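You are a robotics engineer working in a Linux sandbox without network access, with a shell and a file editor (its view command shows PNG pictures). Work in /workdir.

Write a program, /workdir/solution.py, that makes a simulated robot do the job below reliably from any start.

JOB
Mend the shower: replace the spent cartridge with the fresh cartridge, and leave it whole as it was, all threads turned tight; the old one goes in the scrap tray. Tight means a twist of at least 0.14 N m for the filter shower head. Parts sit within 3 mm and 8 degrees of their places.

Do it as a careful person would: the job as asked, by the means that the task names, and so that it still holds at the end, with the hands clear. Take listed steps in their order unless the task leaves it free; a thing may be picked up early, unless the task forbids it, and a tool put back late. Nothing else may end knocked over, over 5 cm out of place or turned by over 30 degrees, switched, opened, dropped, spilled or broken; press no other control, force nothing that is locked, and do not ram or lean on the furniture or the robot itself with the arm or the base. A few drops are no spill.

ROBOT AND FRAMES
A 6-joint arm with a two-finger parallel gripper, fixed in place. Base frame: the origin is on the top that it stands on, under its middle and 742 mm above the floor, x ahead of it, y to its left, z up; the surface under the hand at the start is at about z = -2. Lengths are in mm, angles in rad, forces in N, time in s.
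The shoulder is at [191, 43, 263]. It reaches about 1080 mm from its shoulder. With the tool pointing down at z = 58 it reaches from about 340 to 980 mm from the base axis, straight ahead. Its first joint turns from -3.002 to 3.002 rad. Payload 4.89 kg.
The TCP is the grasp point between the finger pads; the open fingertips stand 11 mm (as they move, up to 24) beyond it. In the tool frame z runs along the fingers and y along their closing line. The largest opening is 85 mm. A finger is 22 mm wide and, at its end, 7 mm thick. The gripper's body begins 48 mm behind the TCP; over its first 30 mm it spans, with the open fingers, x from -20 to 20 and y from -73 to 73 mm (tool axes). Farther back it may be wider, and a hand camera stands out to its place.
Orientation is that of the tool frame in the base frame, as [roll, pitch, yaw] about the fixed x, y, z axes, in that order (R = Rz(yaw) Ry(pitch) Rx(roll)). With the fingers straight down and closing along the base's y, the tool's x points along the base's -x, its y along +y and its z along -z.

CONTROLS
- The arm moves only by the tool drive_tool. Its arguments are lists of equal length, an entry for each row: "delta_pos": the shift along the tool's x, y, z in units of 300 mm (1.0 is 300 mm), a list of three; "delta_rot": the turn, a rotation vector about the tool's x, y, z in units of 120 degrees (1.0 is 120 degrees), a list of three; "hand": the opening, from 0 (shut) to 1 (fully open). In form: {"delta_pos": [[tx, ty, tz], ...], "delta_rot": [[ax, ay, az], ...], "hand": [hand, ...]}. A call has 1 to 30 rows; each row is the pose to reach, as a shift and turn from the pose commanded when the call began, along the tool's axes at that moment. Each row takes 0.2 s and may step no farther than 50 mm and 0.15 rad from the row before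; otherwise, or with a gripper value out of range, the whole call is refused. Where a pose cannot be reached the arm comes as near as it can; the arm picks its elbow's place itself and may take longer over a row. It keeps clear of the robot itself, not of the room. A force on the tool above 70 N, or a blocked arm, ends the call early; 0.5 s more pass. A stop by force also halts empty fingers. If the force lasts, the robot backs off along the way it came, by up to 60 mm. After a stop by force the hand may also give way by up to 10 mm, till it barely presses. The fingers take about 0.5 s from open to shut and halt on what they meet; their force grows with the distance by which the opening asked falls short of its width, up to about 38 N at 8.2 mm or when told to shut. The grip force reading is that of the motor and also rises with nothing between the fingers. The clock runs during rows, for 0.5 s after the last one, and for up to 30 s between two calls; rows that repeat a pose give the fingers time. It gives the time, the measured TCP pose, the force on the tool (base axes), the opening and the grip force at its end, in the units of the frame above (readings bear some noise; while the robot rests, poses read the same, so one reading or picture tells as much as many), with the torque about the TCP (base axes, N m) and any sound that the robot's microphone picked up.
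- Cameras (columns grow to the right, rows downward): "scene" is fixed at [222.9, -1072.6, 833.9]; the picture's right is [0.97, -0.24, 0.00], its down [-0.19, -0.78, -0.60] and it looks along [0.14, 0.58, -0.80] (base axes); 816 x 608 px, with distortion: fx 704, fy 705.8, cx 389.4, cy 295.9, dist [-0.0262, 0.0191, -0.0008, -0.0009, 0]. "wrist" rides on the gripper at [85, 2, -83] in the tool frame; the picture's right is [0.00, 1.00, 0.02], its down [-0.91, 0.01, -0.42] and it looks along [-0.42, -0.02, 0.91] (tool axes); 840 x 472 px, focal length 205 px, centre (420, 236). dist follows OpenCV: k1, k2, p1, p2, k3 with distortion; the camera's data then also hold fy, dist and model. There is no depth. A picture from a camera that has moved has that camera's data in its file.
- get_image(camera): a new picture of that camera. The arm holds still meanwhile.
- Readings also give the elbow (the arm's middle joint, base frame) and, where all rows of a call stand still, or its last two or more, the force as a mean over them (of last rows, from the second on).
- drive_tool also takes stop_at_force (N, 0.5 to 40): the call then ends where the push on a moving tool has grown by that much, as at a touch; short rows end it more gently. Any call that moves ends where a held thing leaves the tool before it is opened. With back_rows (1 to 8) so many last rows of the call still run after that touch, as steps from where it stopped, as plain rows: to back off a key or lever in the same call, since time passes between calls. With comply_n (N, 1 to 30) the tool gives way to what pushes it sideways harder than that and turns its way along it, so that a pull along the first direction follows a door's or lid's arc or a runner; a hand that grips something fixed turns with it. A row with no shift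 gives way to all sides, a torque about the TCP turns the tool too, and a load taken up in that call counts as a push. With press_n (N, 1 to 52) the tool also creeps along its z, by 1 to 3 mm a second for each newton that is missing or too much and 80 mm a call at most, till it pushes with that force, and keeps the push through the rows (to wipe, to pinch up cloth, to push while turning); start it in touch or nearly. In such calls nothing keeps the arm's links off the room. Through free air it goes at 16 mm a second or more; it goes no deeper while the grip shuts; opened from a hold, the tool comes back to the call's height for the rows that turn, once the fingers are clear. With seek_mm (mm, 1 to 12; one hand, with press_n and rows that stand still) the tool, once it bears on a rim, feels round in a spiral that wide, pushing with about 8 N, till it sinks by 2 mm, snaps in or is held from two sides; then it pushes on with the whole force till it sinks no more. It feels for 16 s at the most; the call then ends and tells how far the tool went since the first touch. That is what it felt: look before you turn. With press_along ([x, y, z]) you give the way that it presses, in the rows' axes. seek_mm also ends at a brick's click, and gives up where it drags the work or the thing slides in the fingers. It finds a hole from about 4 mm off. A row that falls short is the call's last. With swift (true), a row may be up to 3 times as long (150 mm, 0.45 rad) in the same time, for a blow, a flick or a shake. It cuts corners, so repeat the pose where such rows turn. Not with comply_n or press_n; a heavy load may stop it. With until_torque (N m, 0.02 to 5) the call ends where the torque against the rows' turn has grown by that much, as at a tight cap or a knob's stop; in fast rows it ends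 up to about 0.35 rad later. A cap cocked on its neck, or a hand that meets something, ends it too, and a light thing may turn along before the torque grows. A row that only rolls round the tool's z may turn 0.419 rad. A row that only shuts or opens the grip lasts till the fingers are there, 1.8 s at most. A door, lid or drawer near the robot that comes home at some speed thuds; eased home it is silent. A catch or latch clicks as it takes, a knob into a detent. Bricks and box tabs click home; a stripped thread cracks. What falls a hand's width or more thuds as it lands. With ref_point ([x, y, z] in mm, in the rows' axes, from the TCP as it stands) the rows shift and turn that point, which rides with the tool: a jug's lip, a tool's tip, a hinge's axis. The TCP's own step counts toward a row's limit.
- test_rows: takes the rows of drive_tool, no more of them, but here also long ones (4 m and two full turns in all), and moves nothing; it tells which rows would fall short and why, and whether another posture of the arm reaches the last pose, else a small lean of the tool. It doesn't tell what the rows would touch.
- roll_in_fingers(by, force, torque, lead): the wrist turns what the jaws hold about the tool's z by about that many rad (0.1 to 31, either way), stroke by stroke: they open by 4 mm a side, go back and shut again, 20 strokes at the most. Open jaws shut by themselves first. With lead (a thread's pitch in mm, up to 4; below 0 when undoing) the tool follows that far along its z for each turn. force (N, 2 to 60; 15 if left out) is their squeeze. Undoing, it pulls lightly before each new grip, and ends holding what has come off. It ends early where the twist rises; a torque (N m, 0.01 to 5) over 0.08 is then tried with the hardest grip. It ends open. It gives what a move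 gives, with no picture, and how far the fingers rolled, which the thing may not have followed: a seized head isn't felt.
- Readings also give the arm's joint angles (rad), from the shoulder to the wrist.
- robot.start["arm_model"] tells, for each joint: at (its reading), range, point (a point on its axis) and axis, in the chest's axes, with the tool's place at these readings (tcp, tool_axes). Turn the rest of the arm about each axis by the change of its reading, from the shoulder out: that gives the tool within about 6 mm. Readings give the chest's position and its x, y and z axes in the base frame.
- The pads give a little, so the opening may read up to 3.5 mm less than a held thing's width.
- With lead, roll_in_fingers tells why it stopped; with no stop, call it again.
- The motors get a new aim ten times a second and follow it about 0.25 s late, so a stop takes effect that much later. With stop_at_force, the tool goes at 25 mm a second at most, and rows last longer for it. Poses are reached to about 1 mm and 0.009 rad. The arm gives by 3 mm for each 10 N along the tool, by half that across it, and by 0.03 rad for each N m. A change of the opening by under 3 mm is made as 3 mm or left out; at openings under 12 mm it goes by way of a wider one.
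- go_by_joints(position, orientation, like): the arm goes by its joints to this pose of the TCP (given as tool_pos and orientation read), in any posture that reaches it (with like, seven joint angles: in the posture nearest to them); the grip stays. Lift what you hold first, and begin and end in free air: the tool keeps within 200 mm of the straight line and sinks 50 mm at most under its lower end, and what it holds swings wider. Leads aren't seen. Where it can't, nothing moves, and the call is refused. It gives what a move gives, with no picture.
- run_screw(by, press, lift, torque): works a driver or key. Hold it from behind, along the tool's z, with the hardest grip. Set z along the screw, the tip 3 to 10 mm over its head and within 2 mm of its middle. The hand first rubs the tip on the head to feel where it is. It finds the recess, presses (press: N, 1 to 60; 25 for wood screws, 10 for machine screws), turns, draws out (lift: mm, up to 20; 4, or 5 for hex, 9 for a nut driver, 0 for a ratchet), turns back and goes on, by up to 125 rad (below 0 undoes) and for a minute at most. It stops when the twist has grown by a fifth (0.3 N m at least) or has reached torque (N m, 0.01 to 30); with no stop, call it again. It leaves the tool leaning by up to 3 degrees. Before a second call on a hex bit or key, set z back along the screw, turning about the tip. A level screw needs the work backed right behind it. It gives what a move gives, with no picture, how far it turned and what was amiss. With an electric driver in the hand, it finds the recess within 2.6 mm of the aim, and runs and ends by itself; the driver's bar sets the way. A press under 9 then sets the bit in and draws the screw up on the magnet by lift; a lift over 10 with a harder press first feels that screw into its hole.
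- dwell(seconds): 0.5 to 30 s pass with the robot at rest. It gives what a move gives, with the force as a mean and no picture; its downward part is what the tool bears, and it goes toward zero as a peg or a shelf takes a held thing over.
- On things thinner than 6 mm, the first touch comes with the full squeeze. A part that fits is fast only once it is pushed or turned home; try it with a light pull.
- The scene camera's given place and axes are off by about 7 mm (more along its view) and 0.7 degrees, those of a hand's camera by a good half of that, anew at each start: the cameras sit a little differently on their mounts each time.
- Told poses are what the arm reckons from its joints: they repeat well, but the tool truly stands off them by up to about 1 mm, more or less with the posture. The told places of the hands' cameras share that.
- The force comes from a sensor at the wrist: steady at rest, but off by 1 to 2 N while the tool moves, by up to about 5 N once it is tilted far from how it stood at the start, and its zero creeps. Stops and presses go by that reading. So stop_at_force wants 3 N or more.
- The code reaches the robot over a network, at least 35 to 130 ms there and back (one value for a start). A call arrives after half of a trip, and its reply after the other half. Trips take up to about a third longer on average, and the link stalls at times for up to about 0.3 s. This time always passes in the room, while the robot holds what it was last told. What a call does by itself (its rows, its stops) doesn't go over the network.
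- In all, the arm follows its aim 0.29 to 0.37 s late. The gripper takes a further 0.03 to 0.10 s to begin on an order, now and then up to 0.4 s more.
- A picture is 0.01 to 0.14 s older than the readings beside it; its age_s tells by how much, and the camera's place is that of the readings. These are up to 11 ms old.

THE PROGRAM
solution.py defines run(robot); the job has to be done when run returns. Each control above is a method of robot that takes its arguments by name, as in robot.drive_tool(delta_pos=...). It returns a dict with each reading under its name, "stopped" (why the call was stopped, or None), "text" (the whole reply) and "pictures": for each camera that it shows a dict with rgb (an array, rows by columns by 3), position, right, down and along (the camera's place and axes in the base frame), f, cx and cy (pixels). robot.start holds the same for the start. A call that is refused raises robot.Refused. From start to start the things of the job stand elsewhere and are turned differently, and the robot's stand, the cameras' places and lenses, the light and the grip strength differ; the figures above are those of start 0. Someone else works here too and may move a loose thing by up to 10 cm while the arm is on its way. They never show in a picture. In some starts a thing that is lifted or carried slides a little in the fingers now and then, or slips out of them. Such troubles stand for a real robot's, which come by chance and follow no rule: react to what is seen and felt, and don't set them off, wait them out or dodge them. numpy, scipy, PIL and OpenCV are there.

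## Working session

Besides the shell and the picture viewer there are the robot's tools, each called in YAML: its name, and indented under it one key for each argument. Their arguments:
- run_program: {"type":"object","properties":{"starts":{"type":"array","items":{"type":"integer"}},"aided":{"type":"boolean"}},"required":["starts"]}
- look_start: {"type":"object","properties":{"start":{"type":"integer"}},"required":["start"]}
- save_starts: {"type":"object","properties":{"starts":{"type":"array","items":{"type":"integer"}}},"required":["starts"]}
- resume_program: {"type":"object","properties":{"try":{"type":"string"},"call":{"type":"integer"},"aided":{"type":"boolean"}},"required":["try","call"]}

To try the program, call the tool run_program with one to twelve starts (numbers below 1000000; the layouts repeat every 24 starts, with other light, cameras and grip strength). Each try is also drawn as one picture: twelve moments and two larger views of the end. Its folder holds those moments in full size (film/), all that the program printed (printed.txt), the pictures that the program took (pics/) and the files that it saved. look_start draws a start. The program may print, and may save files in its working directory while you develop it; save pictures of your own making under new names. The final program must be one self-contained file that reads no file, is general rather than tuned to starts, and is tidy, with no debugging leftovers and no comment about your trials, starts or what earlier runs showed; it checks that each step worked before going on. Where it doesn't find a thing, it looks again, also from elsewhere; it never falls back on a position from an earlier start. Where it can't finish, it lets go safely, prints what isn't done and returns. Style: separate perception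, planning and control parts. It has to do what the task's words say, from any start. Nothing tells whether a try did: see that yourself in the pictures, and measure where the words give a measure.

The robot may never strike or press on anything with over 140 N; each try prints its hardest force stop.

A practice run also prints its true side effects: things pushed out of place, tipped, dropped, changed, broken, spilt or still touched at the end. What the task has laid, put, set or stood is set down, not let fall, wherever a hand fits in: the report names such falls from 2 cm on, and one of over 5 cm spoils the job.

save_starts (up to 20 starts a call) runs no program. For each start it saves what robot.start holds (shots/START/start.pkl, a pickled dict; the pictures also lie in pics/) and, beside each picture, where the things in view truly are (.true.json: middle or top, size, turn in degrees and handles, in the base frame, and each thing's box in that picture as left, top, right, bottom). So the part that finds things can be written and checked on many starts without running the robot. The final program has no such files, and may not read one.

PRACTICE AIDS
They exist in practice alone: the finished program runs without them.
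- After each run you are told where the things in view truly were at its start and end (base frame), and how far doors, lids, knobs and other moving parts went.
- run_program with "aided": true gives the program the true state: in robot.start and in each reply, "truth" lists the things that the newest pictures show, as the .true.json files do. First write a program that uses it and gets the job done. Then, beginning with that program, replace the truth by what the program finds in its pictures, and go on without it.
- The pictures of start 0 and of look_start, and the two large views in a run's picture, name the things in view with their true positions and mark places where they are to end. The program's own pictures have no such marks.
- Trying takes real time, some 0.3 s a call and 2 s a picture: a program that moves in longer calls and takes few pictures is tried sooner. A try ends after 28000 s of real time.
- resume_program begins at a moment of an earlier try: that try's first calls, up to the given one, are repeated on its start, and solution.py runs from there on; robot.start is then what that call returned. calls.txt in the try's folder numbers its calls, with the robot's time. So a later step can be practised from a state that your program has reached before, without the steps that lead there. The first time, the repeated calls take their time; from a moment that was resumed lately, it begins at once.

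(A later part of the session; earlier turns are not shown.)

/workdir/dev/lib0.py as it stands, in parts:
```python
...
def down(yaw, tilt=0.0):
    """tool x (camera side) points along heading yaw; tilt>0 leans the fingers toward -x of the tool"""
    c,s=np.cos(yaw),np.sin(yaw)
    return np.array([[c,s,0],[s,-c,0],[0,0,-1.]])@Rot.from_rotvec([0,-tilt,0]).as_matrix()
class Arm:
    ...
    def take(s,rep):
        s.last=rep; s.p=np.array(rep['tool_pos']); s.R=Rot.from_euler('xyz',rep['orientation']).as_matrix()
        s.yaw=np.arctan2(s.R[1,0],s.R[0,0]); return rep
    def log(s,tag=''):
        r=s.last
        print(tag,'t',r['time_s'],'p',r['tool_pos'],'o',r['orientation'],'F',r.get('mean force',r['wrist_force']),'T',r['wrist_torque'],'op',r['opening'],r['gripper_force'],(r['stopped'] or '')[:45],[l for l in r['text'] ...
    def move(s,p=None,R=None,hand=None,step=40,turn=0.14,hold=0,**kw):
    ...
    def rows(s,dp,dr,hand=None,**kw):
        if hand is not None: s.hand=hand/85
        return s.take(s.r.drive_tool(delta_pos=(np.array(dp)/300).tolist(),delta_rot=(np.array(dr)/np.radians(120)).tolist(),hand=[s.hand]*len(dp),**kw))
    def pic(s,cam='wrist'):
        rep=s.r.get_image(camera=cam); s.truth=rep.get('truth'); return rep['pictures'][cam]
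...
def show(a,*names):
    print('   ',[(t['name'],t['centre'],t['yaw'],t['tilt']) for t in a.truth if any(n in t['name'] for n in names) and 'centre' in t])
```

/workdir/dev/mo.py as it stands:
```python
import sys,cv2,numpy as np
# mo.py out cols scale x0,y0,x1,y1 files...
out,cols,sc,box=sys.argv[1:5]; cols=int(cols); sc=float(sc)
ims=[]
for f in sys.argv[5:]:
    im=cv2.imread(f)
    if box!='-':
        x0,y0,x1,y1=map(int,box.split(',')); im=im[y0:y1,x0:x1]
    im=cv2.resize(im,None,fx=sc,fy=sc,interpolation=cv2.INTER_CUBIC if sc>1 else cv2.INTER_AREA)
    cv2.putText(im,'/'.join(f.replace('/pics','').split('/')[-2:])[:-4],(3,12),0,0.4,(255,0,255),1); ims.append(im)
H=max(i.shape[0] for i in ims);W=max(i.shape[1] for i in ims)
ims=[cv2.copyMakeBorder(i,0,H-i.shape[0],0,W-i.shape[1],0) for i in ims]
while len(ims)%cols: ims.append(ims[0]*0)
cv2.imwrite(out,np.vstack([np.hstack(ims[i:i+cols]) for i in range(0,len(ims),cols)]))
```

View /workdir/dev/a.png

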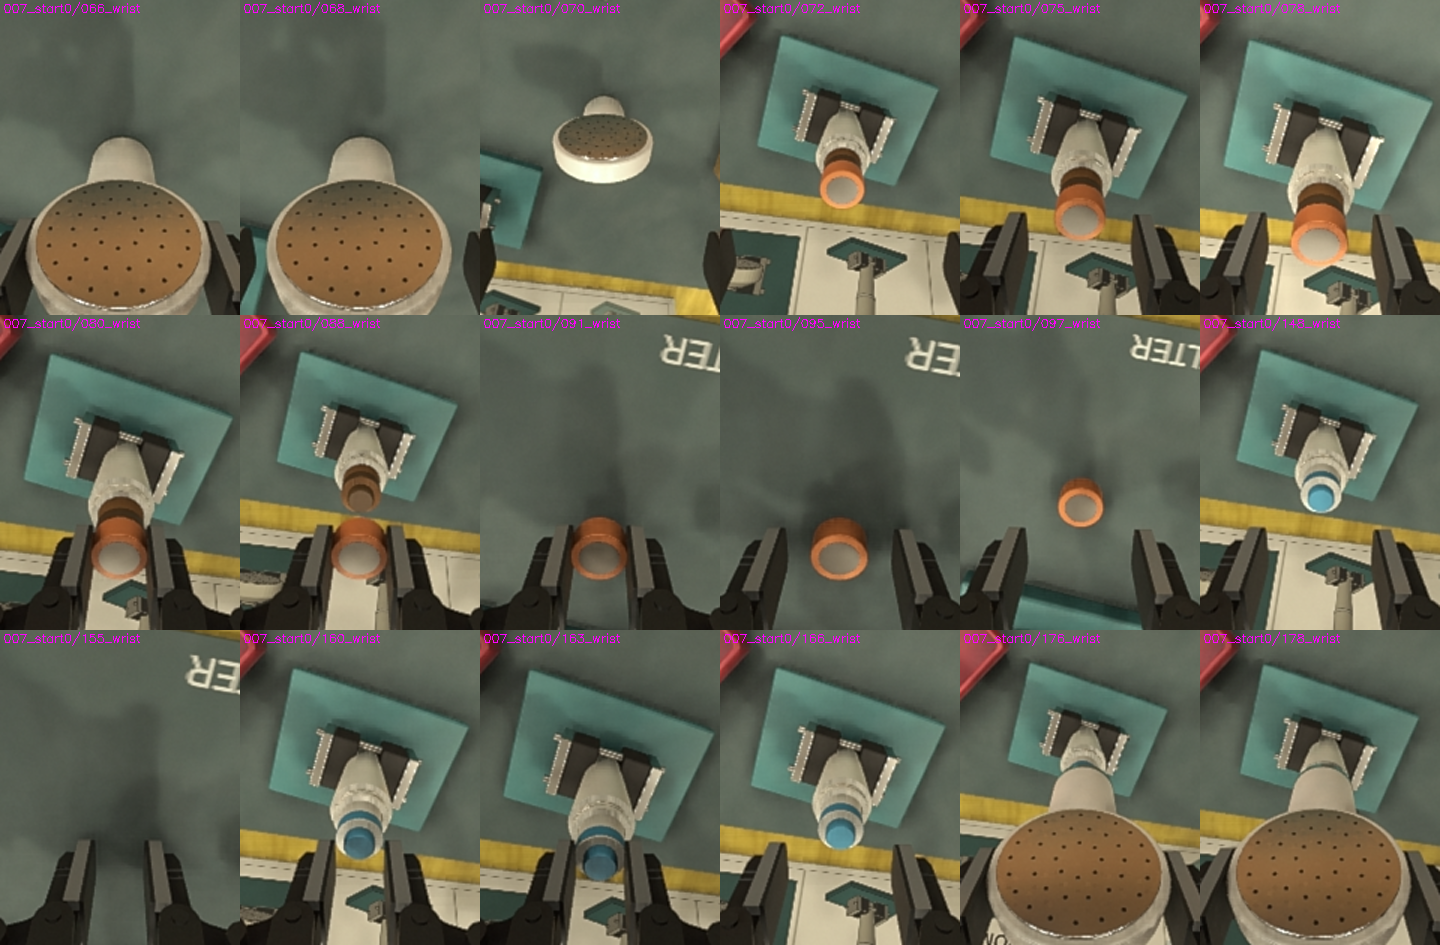

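```bash
cd /workdir; cp dev/e1.py dev/e2.py; cat > dev/e1.py <<'E'
def run(robot):
    a=Arm(robot); y0=a.yaw; H=np.array([452.6,-540.9]); 
    P=lambda xy,z:np.array([xy[0],xy[1],z])
    for k in range(8):
        n=16
        a.rows([[0,0,0]]*n,[[0,0,np.pi*(j+1)/n] for j in range(n)],press_n=5,until_torque=0.2); a.log(k); 
        if a.last['stopped']: print(a.last['stopped'])
        a.pic(); show(a,'head','handle')
        if a.last['stopped']: break
        z=a.p[2]
        a.move(hand=85,hold=2)
        a.rows([[0,0,0]]*8,[[0,0,-np.pi*(j+1)/8] for j in range(8)])
        a.move(P(H,z),down(y0)); a.move(hand=0,hold=3); a.log('grip')
    a.take(robot.dwell(seconds=1)); a.log('dwell')
    for k in range(8):
        a.rows([[0,0,0]]*3,[[0,0,0.025]]*3); a.log('more'); a.pic(); show(a,'head','handle')
    a.move(hand=85,hold=2); a.log(); a.move(P(H,300)); a.pic(); show(a,'head','handle')
E
cat dev/lib0.py dev/e1.py > solution.py
```

```text
(no output)
```

resume_program:
  try: "007_start0"
  call: 149
  aided: true

```text
start 0: the program ran to its end; ended at 273 s after 52 calls; force stops 0; side effects: none; picture: runs/008_start0/film.png
truly, at the start (base frame, mm): clamped shower handle middle [453.0, -541.0, 60.0], turned -90.0 degrees; fresh cartridge middle [377.0, -238.0, 49.0], turned 118.0 degrees; filter shower head middle [453.0, -541.0, 165.0], turned 108.0 degrees; scrap tray top [406.0, -730.0, 10.0], turned -121.0 degrees; shower kit board middle [383.0, -488.0, 16.0], turned -81.0 degrees; shower filter leaflet middle [665.0, -455.0, 131.0], turned -79.0 degrees
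truly, at the end (base frame, mm): clamped shower handle middle [452.0, -541.0, 60.0], turned -90.0 degrees; sieve cap middle [305.0, -498.0, 12.0], turned -90.0 degrees; filter shower head middle [452.0, -541.0, 164.0], turned -80.0 degrees; spent cartridge middle [406.0, -731.0, 53.0], turned -89.0 degrees; scrap tray top [406.0, -730.0, 10.0], turned -121.0 degrees; shower filter leaflet middle [665.0, -455.0, 131.0], turned -79.0 degrees; shower kit board middle [383.0, -488.0, 16.0], turned -81.0 degrees; scrap tray middle [406.0, -730.0, 21.0], turned -121.0 degrees
ommanded pose is now the measured one
    [('clamped shower handle', [452.0, -541.0, 60.0], -90.0, 0), ('filter shower head', [452.0, -541.0, 164.0], -72.0, 0)]
dwell t 258.4 p [453.8, -540.5, 199.4] o [-3.142, 0.0, 0.323] F [0.16, 0.49, 0.21] T [-0.02, -0.03, -0.21] op 67.5 37.2  []
more t 259.9 p [453.8, -540.5, 199.4] o [-3.142, 0.0, 0.312] F [-0.12, 0.04, 0.11] T [0.02, -0.03, 0.24] op 67.5 37.8  []
    [('clamped shower handle', [452.0, -541.0, 60.0], -90.0, 0), ('filter shower head', [452.0, -541.0, 164.0], -72.0, 0)]
more t 261.3 p [453.8, -540.5, 199.4] o [-3.142, 0.0, 0.292] F [-0.17, 0.02, 0.36] T [-0.01, -0.05, 0.24] op 67.5 37.8  []
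    [('clamped shower handle', [452.0, -541.0, 60.0], -90.0, 0), ('filter shower head', [452.0, -541.0, 164.0], -74.0, 0)]
more t 262.8 p [453.8, -540.6, 199.4] o [-3.141, 0.0, 0.264] F [0.1, -0.1, 0.16] T [0.0, 0.02, 0.25] op 67.5 37.5  []
    [('clamped shower handle', [452.0, -541.0, 60.0], -90.0, 0), ('filter shower head', [452.0, -541.0, 164.0], -75.0, 0)]
more t 264.2 p [453.8, -540.6, 199.3] o [3.142, 0.0, 0.243] F [-0.23, 0.09, 0.34] T [-0.05, -0.03, 0.26] op 67.5 37.7  []
    [('clamped shower handle', [452.0, -541.0, 60.0], -90.0, 0), ('filter shower head', [452.0, -541.0, 164.0], -76.0, 0)]
more t 265.6 p [453.8, -540.6, 199.3] o [-3.141, 0.002, 0.215] F [-0.12, 0.36, -0.01] T [-0.08, -0.03, 0.25] op 67.5 37.7  []
    [('clamped shower handle', [452.0, -541.0, 60.0], -90.0, 0), ('filter shower head', [452.0, -541.0, 164.0], -78.0, 0)]
more t 267.0 p [453.8, -540.6, 199.3] o [-3.141, 0.002, 0.194] F [-0.46, -0.04, -0.21] T [0.0, -0.06, 0.25] op 67.5 37.6  []
    [('clamped shower handle', [452.0, -541.0, 60.0], -90.0, 0), ('filter shower head', [452.0, -541.0, 164.0], -79.0, 0)]
more t 268.4 p [453.8, -540.6, 199.3] o [3.142, 0.002, 0.176] F [-0.39, -0.23, -0.03] T [-0.02, -0.01, 0.56] op 67.5 37.9  []
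    [('clamped shower handle', [452.0, -541.0, 60.0], -90.0, 0), ('filter shower head', [452.0, -541.0, 164.0], -80.0, 0)]
more t 269.8 p [454.0, -540.6, 199.3] o [-3.142, 0.002, 0.169] F [-0.34, -0.39, 0.0] T [-0.05, -0.04, 1.28] op 67.5 38.0  []
    [('clamped shower handle', [452.0, -541.0, 60.0], -90.0, 0), ('filter shower head', [452.0, -541.0, 164.0], -80.0, 0)]
 t 271.4 p [454.0, -540.7, 199.3] o [3.141, 0.002, 0.135] F [-0.24, 0.04, -0.02] T [-0.03, -0.09, -0.01] op 85.3 0.0  []
    [('clamped shower handle', [452.0, -541.0, 60.0], -90.0, 0), ('filter shower head', [452.0, -541.0, 164.0], -80.0, 0)]
```

```bash
cd /workdir; head -22 runs/008*/printed.txt | cut -c1-220
```

```text
0 t 202.3 p [453.1, -540.5, 203.3] o [-3.136, 0.003, 0.318] F [-0.5, 2.3, 4.3] T [0.27, -0.02, 0.05] op 67.5 37.9  []
    [('clamped shower handle', [452.0, -541.0, 60.0], -89.0, 0), ('filter shower head', [452.0, -541.0, 171.0], 108.0, 0)]
grip t 209.2 p [452.5, -540.7, 204.4] o [3.142, 0.0, -2.833] F [-0.31, 3.33, 2.04] T [0.0, -0.01, -0.03] op 67.5 37.4  []
1 t 213.1 p [453.9, -540.2, 203.1] o [-3.141, -0.003, 0.311] F [3.3, 2.2, 2.4] T [0.01, 0.02, 0.05] op 67.5 38.2  []
    [('clamped shower handle', [452.0, -541.0, 60.0], -89.0, 0), ('filter shower head', [452.0, -541.0, 169.0], -72.0, 0)]
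grip t 220.0 p [452.6, -540.8, 203.9] o [3.14, 0.0, -2.829] F [-0.3, 0.88, 2.14] T [0.02, 0.03, 0.0] op 67.5 38.6  []
2 t 223.9 p [453.9, -540.5, 202.3] o [3.138, -0.006, 0.314] F [4.0, 1.4, 2.7] T [-0.05, 0.05, 0.04] op 67.5 38.0  []
    [('clamped shower handle', [452.0, -541.0, 60.0], -90.0, 0), ('filter shower head', [452.0, -541.0, 168.0], 108.0, 0)]
grip t 230.9 p [452.7, -540.9, 203.3] o [-3.141, 0.0, -2.831] F [0.04, 1.24, 2.21] T [-0.06, 0.05, 0.01] op 67.5 38.0  []
3 t 234.8 p [453.9, -540.6, 202.0] o [-3.141, -0.001, 0.311] F [3.4, 3.0, 4.8] T [0.0, 0.05, 0.04] op 67.5 37.6  []
    [('clamped shower handle', [452.0, -541.0, 60.0], -90.0, 0), ('filter shower head', [452.0, -541.0, 166.0], -72.0, 0)]
grip t 241.7 p [452.5, -540.6, 202.1] o [-3.139, -0.007, -2.831] F [0.09, 0.32, 0.29] T [-0.01, 0.0, 0.01] op 67.5 37.5  []
4 t 245.6 p [454.0, -540.3, 200.5] o [-3.138, 0.004, 0.314] F [3.0, 2.3, 4.4] T [0.26, -0.02, 0.04] op 67.5 37.7  []
    [('clamped shower handle', [452.0, -541.0, 60.0], -90.0, 0), ('filter shower head', [452.0, -541.0, 165.0], 108.0, 0)]
grip t 252.6 p [452.5, -540.9, 201.2] o [-3.141, -0.007, -2.829] F [-0.04, 0.18, -0.07] T [0.03, -0.03, -0.03] op 67.5 38.0  []
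5 t 256.7 p [453.8, -540.5, 199.4] o [-3.142, 0.002, 0.321] F [0.0, 0.4, 0.4] T [0.0, -0.04, -0.21] op 67.5 38.0 stopped in row 16: the torque grew by the amo []
stopped in row 16: the torque grew by the amount asked; the commanded pose is now the measured one
    [('clamped shower handle', [452.0, -541.0, 60.0], -90.0, 0), ('filter shower head', [452.0, -541.0, 164.0], -72.0, 0)]
dwell t 258.4 p [453.8, -540.5, 199.4] o [-3.142, 0.0, 0.323] F [0.16, 0.49, 0.21] T [-0.02, -0.03, -0.21] op 67.5 37.2  []
more t 259.9 p [453.8, -540.5, 199.4] o [-3.142, 0.0, 0.312] F [-0.12, 0.04, 0.11] T [0.02, -0.03, 0.24] op 67.5 37.8  []
    [('clamped shower handle', [452.0, -541.0, 60.0], -90.0, 0), ('filter shower head', [452.0, -541.0, 164.0], -72.0, 0)]
more t 261.3 p [453.8, -540.5, 199.4] o [-3.142, 0.0, 0.292] F [-0.17, 0.02, 0.36] T [-0.01, -0.05, 0.24] op 67.5 37.8  []
```

```bash
cd /workdir; cat > dev/e1.py <<'E'
P=lambda xy,z:np.array([xy[0],xy[1],z])
H=np.array([452.8,-540.9])
def hd(a,tag):
    a.pic(); t=[t for t in a.truth if 'head' in t['name']][0]
    print(tag,'yaw',t['yaw'],'z',t['centre'][2],t['foot_top_z'],'tool',round(np.degrees(a.yaw),1),a.p[2],'Tz',a.last['wrist_torque'][2],'Fz',a.last['wrist_force'][2],(a.last['stopped'] or '')[:18])
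def roll(a,ang,n,dz=0,**kw): return a.rows([[0,0,dz*(j+1)/n] for j in range(n)],[[0,0,ang*(j+1)/n] for j in range(n)],**kw)
def regrip(a,ang):
    z=a.p[2]; y=a.yaw-ang; a.move(hand=85,hold=2); roll(a,ang,8); a.move(P(H,z-0.7),down(y)); a.move(hand=0,hold=3)
def tighten(a):
    for k in range(20):
        if a.last['joint angles'][-1]>1.3: regrip(a,-np.pi)
        roll(a,np.pi/2,10,press_n=5,until_torque=0.1); hd(a,'in')
        if a.last['stopped']: break
    for k in range(20):
        a.rows([[0,0,0]]*2,[[0,0,0.04]]*2)
        print(a.last['wrist_torque'][2],end=' ')
        if a.last['wrist_torque'][2]>0.4: break
    hd(a,'end')
def loosen(a):
    for k in range(12):
        if a.last['joint angles'][-1]<-1.3: regrip(a,np.pi)
        roll(a,-np.pi/2,6,dz=-0.75)
    a.move(a.p+[0,0,10],step=2,stop_at_force=6); hd(a,'off')
def run(robot):
    a=Arm(robot); y0=np.radians(18)
    a.move(P(H,280),down(y0)); a.move(P(H,193),down(y0),step=15); a.move(P(H,193),down(y0)); a.move(hand=0,hold=3)
    tighten(a)
    for off in (0,1.0):
        loosen(a)
        if off: roll(a,off if a.last['joint angles'][-1]<1 else -off,6); hd(a,'turned')
        a.move(P(H,a.p[2]),down(a.yaw)); a.move(P(H,a.p[2]-20),down(a.yaw),step=2,stop_at_force=5); hd(a,'set')
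        tighten(a)
E
cat dev/lib0.py dev/e1.py > solution.py
```

```text
(no output)
```

run_program:
  starts: [0]
  aided: true

```text
start 0: the program ran to its end; ended at 327 s after 215 calls; force stops 0; side effects: sh head is still touched; picture: runs/009_start0/film.png
truly, at the start (base frame, mm): clamped shower handle middle [453.0, -541.0, 60.0], turned -90.0 degrees; fresh cartridge middle [377.0, -238.0, 49.0], turned 118.0 degrees; filter shower head middle [453.0, -541.0, 165.0], turned 108.0 degrees; scrap tray top [406.0, -730.0, 10.0], turned -121.0 degrees; shower kit board middle [383.0, -488.0, 16.0], turned -81.0 degrees; shower filter leaflet middle [665.0, -455.0, 131.0], turned -79.0 degrees
truly, at the end (base frame, mm): clamped shower handle middle [452.0, -541.0, 60.0], turned -90.0 degrees; fresh cartridge middle [377.0, -238.0, 49.0], turned 118.0 degrees; filter shower head middle [452.0, -541.0, 164.0], turned -90.0 degrees; scrap tray top [406.0, -730.0, 10.0], turned -121.0 degrees; shower kit board middle [383.0, -488.0, 16.0], turned -81.0 degrees; shower filter leaflet middle [665.0, -455.0, 131.0], turned -79.0 degrees; scrap tray middle [406.0, -730.0, 21.0], turned -121.0 degrees
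 yaw -73.0 z 164.0 [105.0, 222.0] tool -164.1 192.9 Tz -0.14 Fz 0.6 stopped in row 2: 
0.15 0.15 0.18 0.22 0.24 0.23 0.23 0.9 end yaw -90.0 z 164.0 [105.0, 222.0] tool 179.2 192.8 Tz 0.9 Fz 0.2 
off yaw -91.0 z 172.0 [114.0, 230.0] tool 178.4 200.4 Tz -0.02 Fz 0.1 stopped in row 3: 
set yaw -91.0 z 172.0 [114.0, 230.0] tool 178.4 200.4 Tz 0.01 Fz 0.4 stopped in row 3: 
in yaw 179.0 z 171.0 [113.0, 230.0] tool 88.6 199.7 Tz 0.04 Fz 4.3 
in yaw 88.0 z 171.0 [112.0, 229.0] tool -1.7 199.0 Tz 0.04 Fz 4.7 
in yaw -2.0 z 170.0 [112.0, 228.0] tool 88.3 198.3 Tz 0.03 Fz 4.6 
in yaw -92.0 z 169.0 [111.0, 227.0] tool -1.7 197.5 Tz 0.03 Fz 4.9 
in yaw 178.0 z 168.0 [110.0, 227.0] tool 88.3 197.5 Tz 0.04 Fz 4.9 
in yaw 88.0 z 168.0 [110.0, 226.0] tool -1.6 196.9 Tz 0.03 Fz 2.8 
in yaw -2.0 z 167.0 [109.0, 225.0] tool 88.6 196.4 Tz 0.02 Fz 4.9 
in yaw -92.0 z 166.0 [108.0, 225.0] tool -1.5 195.8 Tz 0.03 Fz 5.2 
in yaw 178.0 z 166.0 [107.0, 224.0] tool 88.5 194.8 Tz 0.03 Fz 4.9 
in yaw 89.0 z 165.0 [107.0, 223.0] tool -1.4 194.3 Tz 0.03 Fz 4.7 
in yaw -1.0 z 164.0 [106.0, 223.0] tool 88.4 193.5 Tz 0.03 Fz 4.2 
in yaw -78.0 z 164.0 [105.0, 222.0] tool 11.9 192.8 Tz -0.19 Fz 1.1 stopped in row 10:
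0.21 0.2 0.25 0.23 0.24 0.7 end yaw -90.0 z 164.0 [105.0, 222.0] tool -0.2 192.7 Tz 0.7 Fz 0.4 
off yaw -90.0 z 172.0 [114.0, 230.0] tool 179.6 201.5 Tz 0.03 Fz -0.7 stopped in row 3: 
turned yaw -147.0 z 172.0 [113.0, 230.0] tool 122.6 201.0 Tz 0.0 Fz -2.7 
set yaw -147.0 z 172.0 [113.0, 230.0] tool 122.6 201.0 Tz -0.02 Fz 0.3 stopped in row 4: 
in yaw 123.0 z 171.0 [113.0, 229.0] tool 32.5 200.5 Tz 0.04 Fz 4.7 
in yaw 33.0 z 170.0 [112.0, 228.0] tool 122.5 199.9 Tz 0.04 Fz 4.3 
in yaw -57.0 z 169.0 [111.0, 228.0] tool 32.7 199.3 Tz 0.05 Fz 5.2 
in yaw -146.0 z 169.0 [110.0, 227.0] tool 122.7 198.4 Tz 0.05 Fz 4.7 
in yaw 124.0 z 168.0 [110.0, 226.0] tool 32.6 197.3 Tz 0.04 Fz 4.6 
in yaw 34.0 z 167.0 [109.0, 226.0] tool 122.8 197.0 Tz 0.03 Fz 4.0 
in yaw -56.0 z 167.0 [108.0, 225.0] tool 32.7 196.2 Tz 0.03 Fz 4.1 
in yaw -146.0 z 166.0 [108.0, 224.0] tool 122.6 195.7 Tz 0.04 Fz 4.5 
in yaw 124.0 z 165.0 [107.0, 223.0] tool 32.9 195.2 Tz 0.02 Fz 5.1 
in yaw 34.0 z 165.0 [106.0, 223.0] tool 122.8 194.2 Tz 0.03 Fz 4.9 
in yaw -56.0 z 164.0 [106.0, 222.0] tool 32.9 193.7 Tz 0.02 Fz 3.5 
in yaw -73.0 z 164.0 [105.0, 222.0] tool -164.6 193.6 Tz -0.15 Fz 0.7 stopped in row 4: 
0.16 0.18 0.2 0.24 0.24 0.24 0.24 0.71 end yaw -90.0 z 164.0 [105.0, 222.0] tool 178.7 193.5 Tz 0.71 Fz 0.3
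```

```bash
cd /workdir; head -8 runs/009*/printed.txt | cut -c1-220
```

```text
in yaw 18.0 z 164.0 [106.0, 223.0] tool 107.6 192.6 Tz 0.03 Fz 5.6 
in yaw -72.0 z 164.0 [106.0, 222.0] tool 17.8 192.1 Tz 0.13 Fz 4.4 
in yaw -73.0 z 164.0 [105.0, 222.0] tool -164.1 192.9 Tz -0.14 Fz 0.6 stopped in row 2: 
0.15 0.15 0.18 0.22 0.24 0.23 0.23 0.9 end yaw -90.0 z 164.0 [105.0, 222.0] tool 179.2 192.8 Tz 0.9 Fz 0.2 
off yaw -91.0 z 172.0 [114.0, 230.0] tool 178.4 200.4 Tz -0.02 Fz 0.1 stopped in row 3: 
set yaw -91.0 z 172.0 [114.0, 230.0] tool 178.4 200.4 Tz 0.01 Fz 0.4 stopped in row 3: 
in yaw 179.0 z 171.0 [113.0, 230.0] tool 88.6 199.7 Tz 0.04 Fz 4.3 
in yaw 88.0 z 171.0 [112.0, 229.0] tool -1.7 199.0 Tz 0.04 Fz 4.7 
```

```bash
cd /workdir; tail -1 runs/009*/calls.txt; python3 - <<'E'
s=open('dev/e1.py').read()
s=s.replace("range(12):","range(13):")
s=s[:s.index("def run(robot)")]+'''def run(robot):
    a=Arm(robot)
    for off in (0,1.0):
        loosen(a)
        if off: roll(a,-off if a.last['joint angles'][-1]>-1.8 else 3*off,10); hd(a,'turned')
        a.move(P(H,a.p[2]),down(a.yaw)); a.move(P(H,a.p[2]-20),down(a.yaw),step=2,stop_at_force=5); hd(a,'set')
        tighten(a)
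'''
open('dev/e1.py','w').write(s)
E
cat dev/lib0.py dev/e1.py > solution.py
```

```text
215 327.4 s get_image
```

resume_program:
  try: "009_start0"
  call: 215
  aided: true

```text
start 0: the program ran to its end; ended at 625 s after 192 calls; force stops 0; side effects: sh head is still touched; picture: runs/010_start0/film.png
truly, at the start (base frame, mm): clamped shower handle middle [453.0, -541.0, 60.0], turned -90.0 degrees; fresh cartridge middle [377.0, -238.0, 49.0], turned 118.0 degrees; filter shower head middle [453.0, -541.0, 165.0], turned 108.0 degrees; scrap tray top [406.0, -730.0, 10.0], turned -121.0 degrees; shower kit board middle [383.0, -488.0, 16.0], turned -81.0 degrees; shower filter leaflet middle [665.0, -455.0, 131.0], turned -79.0 degrees
truly, at the end (base frame, mm): clamped shower handle middle [452.0, -542.0, 60.0], turned -90.0 degrees; fresh cartridge middle [377.0, -238.0, 49.0], turned 118.0 degrees; filter shower head middle [452.0, -542.0, 164.0], turned 129.0 degrees; scrap tray top [406.0, -730.0, 10.0], turned -121.0 degrees; shower kit board middle [383.0, -488.0, 16.0], turned -81.0 degrees; shower filter leaflet middle [665.0, -455.0, 131.0], turned -79.0 degrees; scrap tray middle [406.0, -730.0, 21.0], turned -121.0 degrees
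off yaw -1.0 z 182.0 [124.0, 241.0] tool -91.9 213.2 Tz -0.02 Fz -0.5 
set yaw -1.0 z 172.0 [114.0, 230.0] tool -91.9 203.4 Tz 0.01 Fz 0.7 stopped in row 7: 
in yaw -91.0 z 171.0 [113.0, 230.0] tool 178.1 202.3 Tz 0.03 Fz 3.5 
in yaw 179.0 z 171.0 [112.0, 229.0] tool 87.9 201.7 Tz 0.03 Fz 3.2 
in yaw 89.0 z 170.0 [112.0, 228.0] tool -2.0 200.9 Tz 0.05 Fz 3.7 
in yaw -1.0 z 169.0 [111.0, 228.0] tool 87.7 200.1 Tz 0.03 Fz 3.4 
in yaw -91.0 z 169.0 [110.0, 227.0] tool -2.5 199.3 Tz 0.04 Fz 5.4 
in yaw 179.0 z 168.0 [110.0, 226.0] tool 87.4 199.0 Tz 0.03 Fz 5.2 
in yaw 89.0 z 167.0 [109.0, 225.0] tool -2.8 198.1 Tz 0.03 Fz 3.3 
in yaw -2.0 z 166.0 [108.0, 225.0] tool 87.2 197.7 Tz 0.03 Fz 4.4 
in yaw -92.0 z 166.0 [107.0, 224.0] tool -2.9 196.9 Tz 0.03 Fz 4.7 
in yaw 178.0 z 165.0 [107.0, 223.0] tool 86.8 196.2 Tz 0.03 Fz 4.5 
in yaw 88.0 z 164.0 [106.0, 223.0] tool -3.2 195.3 Tz 0.04 Fz 6.1 
in yaw 8.0 z 164.0 [105.0, 222.0] tool 96.3 194.8 Tz -0.16 Fz 0.9 stopped in row 10:
0.14 0.17 0.19 0.22 0.23 0.22 0.23 0.64 end yaw -9.0 z 164.0 [105.0, 222.0] tool 79.6 194.7 Tz 0.64 Fz 0.1 
off yaw 80.0 z 182.0 [124.0, 240.0] tool 169.1 212.8 Tz -0.02 Fz -0.2 
turned yaw 137.0 z 182.0 [124.0, 240.0] tool -133.3 212.7 Tz 0.0 Fz -0.5 
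set yaw 137.0 z 172.0 [114.0, 230.0] tool -133.4 203.1 Tz -0.02 Fz 1.5 stopped in row 7: 
in yaw 47.0 z 171.0 [113.0, 230.0] tool 136.6 202.0 Tz 0.03 Fz 5.8 
in yaw -42.0 z 171.0 [112.0, 229.0] tool 46.7 201.4 Tz 0.03 Fz 3.6 
in yaw -133.0 z 170.0 [112.0, 228.0] tool -43.4 200.8 Tz 0.03 Fz 4.5 
in yaw 137.0 z 169.0 [111.0, 228.0] tool 46.3 200.4 Tz 0.02 Fz 3.6 
in yaw 48.0 z 169.0 [110.0, 227.0] tool -43.6 199.7 Tz 0.03 Fz 5.9 
in yaw -43.0 z 168.0 [110.0, 226.0] tool 46.2 199.2 Tz 0.02 Fz 5.3 
in yaw -133.0 z 167.0 [109.0, 225.0] tool -43.6 198.3 Tz 0.03 Fz 4.3 
in yaw 137.0 z 166.0 [108.0, 225.0] tool 46.4 197.1 Tz 0.03 Fz 3.7 
in yaw 47.0 z 166.0 [107.0, 224.0] tool -43.6 196.5 Tz 0.03 Fz 3.5 
in yaw -43.0 z 165.0 [107.0, 223.0] tool 46.3 195.7 Tz 0.02 Fz 4.2 
in yaw -133.0 z 164.0 [106.0, 223.0] tool -43.8 195.3 Tz 0.01 Fz 3.3 
in yaw 146.0 z 164.0 [105.0, 222.0] tool 55.0 194.5 Tz -0.15 Fz 0.8 stopped in row 10:
0.16 0.18 0.21 0.2 0.23 0.23 0.25 0.72 end yaw 129.0 z 164.0 [105.0, 222.0] tool 38.1 194.4 Tz 0.72 Fz 0.8
```

```bash
cd /workdir
cat > dev/common.py <<'E'
import pickle,json,numpy as np,cv2,glob,sys
np.set_printoptions(precision=2, suppress=True, linewidth=200)
def load(s): return pickle.load(open(f'/workdir/shots/{s}/start.pkl','rb'))
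def truth(s):
    T={}
    for k in (s%24,s%24+24,s):
      for c in('scene','wrist'):
        try:
            for t in json.load(open(f'/workdir/shots/{k}/pics/000_{c}.true.json'))['things']: T[t['name']]=t
        except FileNotFoundError: pass
    return T
E
cat > dev/t.py <<'E'
from common import *
for s in (0,2,3,6,11,13,17,18,21):
    d=load(s); print(s,d['arm_model']['point'][0],d['chest position'],d['arm_model']['range'][0],d['pictures']['scene']['position'])
def pr(p,X):
    q=np.array([p['right'],p['down'],p['along']])@(np.array(X)-p['position']); return int(p['cx']+p['f']*q[0]/q[2]),int(p['cy']+p['f']*q[1]/q[2])
rows=[]
for s in range(40):
    p=load(s)['pictures']['scene'];T=truth(s); L=np.log(cv2.GaussianBlur(p['rgb'].astype(np.float32),(0,0),1)+8)
    F=np.dstack([L[...,0]-L[...,1],L[...,2]-L[...,1],L[...,1]])
    t=T['scrap tray']; t=np.array(t.get('top',t.get('centre'))); h=T['clamped shower handle']; y=np.radians(h['yaw'])
    def at(Xs): return np.median([F[min(607,pr(p,X)[1]),min(815,pr(p,X)[0])] for X in Xs],0)
    ring=lambda c,r:[c+r*np.array([np.cos(a),np.sin(a),0]) for a in np.arange(0,6.28,.2)]
    m=at(ring(t,110)); rows.append(np.r_[m,at(ring(t,30))-m,at(ring(np.r_[h['centre'][:2],h['foot_top_z'][0]+10],48))-m])
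rows=np.array(rows); print(np.percentile(rows,[0,10,50,90,100],axis=0))
E
cd dev; python3 t.py
```

```text
0 [60.0, 0.0, 0.0] [-0.0, 0.0, 263.1] [-2.96706, 2.96706] [  222.9 -1072.6   833.9]
2 [60.0, 0.0, 0.0] [-0.1, 0.1, 263.0] [-2.96706, 2.96706] [1305.6  870.1 1099.9]
3 [60.0, 0.0, 0.0] [-0.0, 0.1, 263.1] [-2.96706, 2.96706] [ -186.4 -1458.9   986.2]
6 [60.0, 0.0, 0.0] [0.2, -0.1, 263.0] [-2.96706, 2.96706] [  636.3 -1365.5  1289.9]
11 [60.0, 0.0, 0.0] [0.0, 0.0, 263.0] [-2.96706, 2.96706] [1168.2  402.   729.7]
13 [60.0, 0.0, 0.0] [-0.1, 0.2, 263.1] [-2.96706, 2.96706] [1315.8  754.7  631.8]
17 [60.0, 0.0, 0.0] [-0.1, 0.1, 263.0] [-2.96706, 2.96706] [1254.   556.5  687.3]
18 [60.0, 0.0, 0.0] [0.1, -0.0, 262.9] [-2.96706, 2.96706] [1306.1  887.  1023.4]
21 [60.0, 0.0, 0.0] [-0.0, 0.1, 263.1] [-2.96706, 2.96706] [1727.1 -401.   704.5]
[[-0.16 -0.26  4.42  0.55 -0.61 -0.32 -0.29 -0.01 -0.27]
 [-0.11 -0.18  4.53  0.64 -0.43 -0.19 -0.16  0.01 -0.09]
 [-0.03 -0.13  4.67  0.81 -0.14 -0.04 -0.12  0.05  0.17]
 [ 0.03 -0.09  4.88  0.93  0.06  0.1  -0.09  0.09  0.32]
 [ 0.07  0.    5.09  1.06  0.16  0.16 -0.02  0.16  0.72]]
```

```bash
cd /workdir; mkdir -p src; cat > src/00_head.py <<'E'
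"""Replace the filter cartridge of a clamped hand shower.

The head is unscrewed and stood on the mat, the sieve cap is put beside it, the spent cartridge
is stood in the scrap tray and the fresh one goes into the handle; then cap and head go back on.

Lengths are in mm, angles in rad, forces in N. The file has four parts: geometry, perception,
planning and control, followed by the job's steps.
"""
from dataclasses import dataclass, replace

import cv2
import numpy as np
from scipy import ndimage
from scipy.optimize import least_squares
from scipy.spatial.transform import Rotation

UP = np.array([0.0, 0.0, 1.0])


class Trouble(Exception):
    """A step could not be done."""


E
cat > src/10_geom.py <<'E'
# ======================================================================================
# Geometry
# ======================================================================================

def wrap(angle, period=2 * np.pi):
    return (angle + period / 2) % period - period / 2


def unit(v):
    v = np.asarray(v, float)
    return v / np.maximum(np.linalg.norm(v, axis=-1, keepdims=True), 1e-9)


def heading(yaw):
    return np.array([np.cos(yaw), np.sin(yaw), 0.0])


def yaw_of(v):
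    return float(np.arctan2(v[1], v[0]))


def at_height(point, z):
    return np.array([point[0], point[1], z], float)


def turn(rotvec):
    return Rotation.from_rotvec(rotvec).as_matrix()


def rotvec_of(matrix):
    return Rotation.from_matrix(matrix).as_rotvec()


def turn_onto(a, b):
    """The smallest rotation that takes direction a to direction b."""
    axis = np.cross(a, b)
    return turn(unit(axis) * np.arctan2(np.linalg.norm(axis), np.dot(a, b)))


def pointing_down(yaw, lean=0.0):
    """Tool axes with the camera's side toward yaw; lean swings the fingers away from that side."""
    x = heading(yaw)
    return np.column_stack([x, np.cross(-UP, x), -UP]) @ turn([0.0, -lean, 0.0])


@dataclass(frozen=True)
class Pose:
    p: np.ndarray
    R: np.ndarray

    def __matmul__(self, other):
        return Pose(self.p + self.R @ other.p, self.R @ other.R)

    def inverse(self):
        return Pose(-self.R.T @ self.p, self.R.T)

    def apply(self, points):
        return np.asarray(points, float) @ self.R.T + self.p

    def shifted(self, by):
        return Pose(self.p + by, self.R)

    def raised(self, by):
        return self.shifted(by * UP)

    def turned(self, rotation, about):
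        return Pose(about + rotation @ (self.p - about), rotation @ self.R)

    @property
    def axis(self):
        return self.R[:, 2]

    @property
    def yaw(self):
        return yaw_of(self.R[:, 0])

    @property
    def tilt(self):
        return float(np.arccos(np.clip(self.R[2, 2], -1, 1)))


def upright(point, yaw=0.0):
    return Pose(np.asarray(point, float), turn(yaw * UP))


E
cat > src/20_view.py <<'E'
# ======================================================================================
# Perception
# ======================================================================================

class View:
    """A picture with its camera. tone holds log(R/G), log(B/G) and log(G) for each pixel."""

    def __init__(self, picture, tool=None):
        self.rgb = np.asarray(picture["rgb"])
        axes = np.column_stack([picture["right"], picture["down"], picture["along"]])
        self.told = Pose(np.array(picture["position"], float), turn(rotvec_of(axes)))
        self.camera = self.told
        self.tool = tool
        self.focal = np.array([picture["f"], picture.get("fy", picture["f"])], float)
        self.centre = np.array([picture["cx"], picture["cy"]], float) - 0.5
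        self.radial = np.asarray(picture.get("dist", [0.0, 0.0]), float)[:2]
        self.smooth = cv2.GaussianBlur(self.rgb.astype(np.float32), (0, 0), 0.7)
        log = np.log(self.smooth + 8)
        self.tone = np.dstack([log[..., 0] - log[..., 1], log[..., 2] - log[..., 1], log[..., 1]])

    def _bulge(self, xy):
        r2 = np.sum(xy * xy, axis=-1, keepdims=True)
        return 1 + self.radial[0] * r2 + self.radial[1] * r2 * r2

    def project(self, points):
        local = (np.asarray(points, float) - self.camera.p) @ self.camera.R
        xy = local[..., :2] / np.maximum(local[..., 2:], 1e-3)
        return xy * self._bulge(xy) * self.focal + self.centre

    def local_rays(self, pixels):
        seen = (np.asarray(pixels, float) - self.centre) / self.focal
        xy = seen
        for _ in range(4):
            xy = seen / self._bulge(xy)
        return unit(np.concatenate([xy, np.ones_like(xy[..., :1])], axis=-1))

    def rays(self, pixels):
        return self.local_rays(pixels) @ self.camera.R.T

    def on_level(self, pixels, z):
        rays = self.rays(pixels)
        return self.camera.p + rays * (z - self.camera.p[2]) / np.minimum(rays[..., 2:], -1e-3)

    def shows(self, pixels, margin=2):
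        size = np.array(self.rgb.shape[1::-1])
        return np.all((pixels >= margin) & (pixels <= size - 1 - margin), axis=-1)


def sample(image, pixels):
    """Bilinear samples of an image at an array of pixels of any shape."""
    flat = np.clip(pixels, -1e4, 1e4).astype(np.float32).reshape(-1, 2)
    padded = np.resize(flat, (-(-len(flat) // 512), 512, 2))
    values = cv2.remap(image, padded, None, cv2.INTER_LINEAR, borderMode=cv2.BORDER_REPLICATE)
    values = values.reshape((-1,) + image.shape[2:])[:len(flat)]
    return values.reshape(pixels.shape[:-1] + image.shape[2:])


def grow(mask, pixels):
    kernel = cv2.getStructuringElement(cv2.MORPH_ELLIPSE, (2 * pixels + 1,) * 2)
    return cv2.dilate(mask.astype(np.uint8), kernel) > 0


def shrink(mask, pixels):
    return ~grow(~mask, pixels)


def blobs(mask, least_area):
    """The mask's connected parts, largest first."""
    _, labels, stats, _ = cv2.connectedComponentsWithStats(mask.astype(np.uint8), connectivity=4)
    areas = stats[1:, cv2.CC_STAT_AREA]
    return [labels == i + 1 for i in np.argsort(-areas) if areas[i] >= least_area]


def pixels_of(mask):
    return np.argwhere(mask)[:, ::-1].astype(float)


@dataclass(frozen=True)
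class Rectangle:
    centre: np.ndarray
    length: float
    width: float
    yaw: float

    @staticmethod
    def around(points):
        centre, (a, b), degrees = cv2.minAreaRect(points[:, :2].astype(np.float32))
        yaw = np.radians(degrees) + (np.pi / 2 if a < b else 0.0)
        return Rectangle(at_height(centre, points[0, 2]), max(a, b), min(a, b), yaw)

    def depth_of(self, points):
        """How far points lie inside the outline; below zero outside."""
        local = np.abs((np.asarray(points) - self.centre) @ turn(self.yaw * UP))
        return np.minimum(self.length / 2 - local[..., 0], self.width / 2 - local[..., 1])


def like_mat(tone, mat_tone):
    d = tone - mat_tone
    return (np.abs(d[..., 0]) < 0.1) & (np.abs(d[..., 1]) < 0.12) & (d[..., 2] > -0.7) & (d[..., 2] < 0.4)


def find_tray_on_mat(view):
    """Masks of the red tray and of the dull mat around it, and the mat's tone; or None."""
    tone = cv2.GaussianBlur(view.tone, (0, 0), 1.0)
    best = None
    for redness in np.arange(0.25, 0.9, 0.1):
        for blob in blobs(tone[..., 0] > redness, 500)[:25]:
            around = tone[grow(blob, 10) & ~grow(blob, 4)]
            mat_tone = np.median(around, axis=0)
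            contrast = np.median(tone[blob][:, 0]) - mat_tone[0]
            hull = cv2.contourArea(cv2.convexHull(pixels_of(blob).astype(np.int32)))
            score = like_mat(around, mat_tone).mean() * min(1.0, blob.sum() / max(hull, 1.0))
            if abs(mat_tone[0]) < 0.25 and contrast > 0.45 and score > 0.55:
                score *= blob.sum() ** 0.3 * min(contrast, 0.7)
                if best is None or score > best[0]:
                    best = (score, blob, mat_tone)
    if best is None:
        return None
    _, tray, mat_tone = best
    for _ in range(2):
        parts = blobs(grow(shrink(like_mat(tone, mat_tone), 3), 3), 1500)
        parts = [part for part in parts if (part & grow(tray, 12)).any()]
        if not parts:
            return None
        mat = np.any(parts, axis=0)
        mat_tone = np.median(tone[mat], axis=0)
    return tray, mat, mat_tone


def guess_mat(view):
    """The mat's rough place from one picture, its distance judged by its usual width; or None."""
    found = find_tray_on_mat(view)
    if found is None:
        return None
    pixels = pixels_of(found[0] | found[1])[::7]
    eye = view.camera.p[2]
    drop = 1000 * MAT_WIDTH / Rectangle.around(view.on_level(pixels, eye - 1000)).width
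    mat = Rectangle.around(view.on_level(pixels, eye - drop))
    tray = Rectangle.around(view.on_level(pixels_of(found[0]), eye - drop))
    return mat if 100 < tray.width < 200 and mat.length > 1.5 * mat.width else None


E
cat > src/05_const.py <<'E'
MAT_WIDTH = 316


E
cat > dev/build.sh <<'E'
#!/bin/bash
# build.sh [extra dev files] -> solution.py, dev/sol.py
cd /workdir; cat src/*.py > dev/sol.py; cat dev/sol.py "$@" > solution.py
E
chmod +x dev/build.sh; dev/build.sh; cat > dev/t.py <<'E'
from common import *
from sol import *
import time
for s in range(40):
    d=load(s);T=truth(s); z=T['clamped shower handle']['foot_top_z'][0]; b=T.get('shower kit board',{}).get('centre',[0,0]); o=[]
    t0=time.time()
    for c in('scene','wrist'):
        m=guess_mat(View(d['pictures'][c]))
        o.append(None if m is None else (np.round(m.centre-[b[0],b[1],z]).astype(int).tolist(),int(m.length),int(np.degrees(m.yaw))))
    print(s,*o,round(time.time()-t0,1))
E
cd dev; python3 t.py
```

```text
0 ([-2, 26, -31], 852, 98) ([1, -4, -21], 856, 98) 0.4
1 ([1, -14, 17], 835, 87) ([-1, -3, 7], 845, 86) 0.5
2 ([958, 66, 2], 854, 99) None 0.5
3 ([283, -502, -4], 852, 89) ([285, -700, -9], 483, 90) 0.7
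4 ([-4, -53, -17], 737, 89) ([2, 1, -14], 840, 89) 0.5
5 ([8, 2, -17], 840, 95) ([-3, 5, 4], 846, 95) 0.7
6 ([559, -189, 27], 827, 129) ([511, -143, 14], 848, 129) 0.5
7 ([388, -459, 42], 844, 102) None 0.4
8 ([-5, 0, 0], 837, 93) ([0, -11, -10], 854, 93) 0.4
9 ([360, -489, 3], 845, 99) ([377, -477, 10], 844, 100) 0.4
10 ([-5, -35, 13], 845, 99) ([-77, -16, 68], 721, 100) 0.3
11 ([968, -175, -27], 855, 93) None 0.4
12 ([23, 20, -29], 846, 103) ([14, 2, -37], 854, 103) 0.5
13 ([922, -6, 3], 844, 92) None 0.4
14 ([-7, 1, 13], 846, 98) ([-4, 0, -15], 850, 98) 0.5
15 ([-127, 31, 116], 722, 115) ([-6, 1, 13], 844, 102) 0.4
16 ([290, -525, 27], 838, 92) None 0.7
17 ([904, -4, -36], 849, 94) None 0.6
18 ([919, 170, -9], 840, 100) ([895, 316, 11], 521, 100) 0.5
19 ([216, -574, 9], 834, 83) ([229, -568, -6], 844, 82) 0.6
20 ([382, -454, 5], 828, 103) ([402, -476, -35], 859, 102) 0.6
21 ([917, 173, 12], 840, 103) ([923, 171, -14], 843, 103) 0.7
22 ([5, 6, 1], 848, 96) ([-15, 2, 2], 828, 97) 0.5
23 ([414, -511, 24], 847, 101) ([388, -432, 10], 737, 101) 0.4
24 ([-5, 7, 7], 835, 98) ([8, 6, -10], 841, 99) 0.5
25 ([-14, -13, 20], 840, 88) ([-3, -3, 0], 848, 87) 0.4
26 ([930, 62, 0], 837, 98) ([921, 53, 2], 832, 98) 0.6
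27 ([288, -508, 9], 850, 89) ([287, -512, -5], 852, 90) 0.5
28 ([-4, 19, -6], 849, 90) ([2, -6, -1], 845, 89) 0.3
29 ([1, -6, -6], 825, 95) ([-1, -2, -2], 846, 95) 0.5
30 ([587, -257, 32], 551, 130) ([515, -142, 8], 851, 129) 0.4
31 ([366, -495, 92], 781, 101) ([380, -432, 16], 842, 101) 0.5
32 ([14, -7, -9], 833, 93) ([1, 2, -9], 843, 93) 0.5
33 ([387, -500, 4], 846, 99) ([371, -467, -8], 840, 99) 0.4
34 ([1, -20, 22], 850, 99) ([-20, -6, 18], 830, 101) 0.5
35 ([954, -170, -25], 843, 93) None 0.5
36 ([16, 22, -28], 848, 102) ([8, -2, -24], 849, 103) 0.4
37 ([942, 12, 21], 834, 92) None 0.5
38 ([-16, -22, 5], 840, 98) ([-8, 0, 1], 852, 98) 0.3
39 None ([-4, 5, 10], 845, 102) 0.4
```

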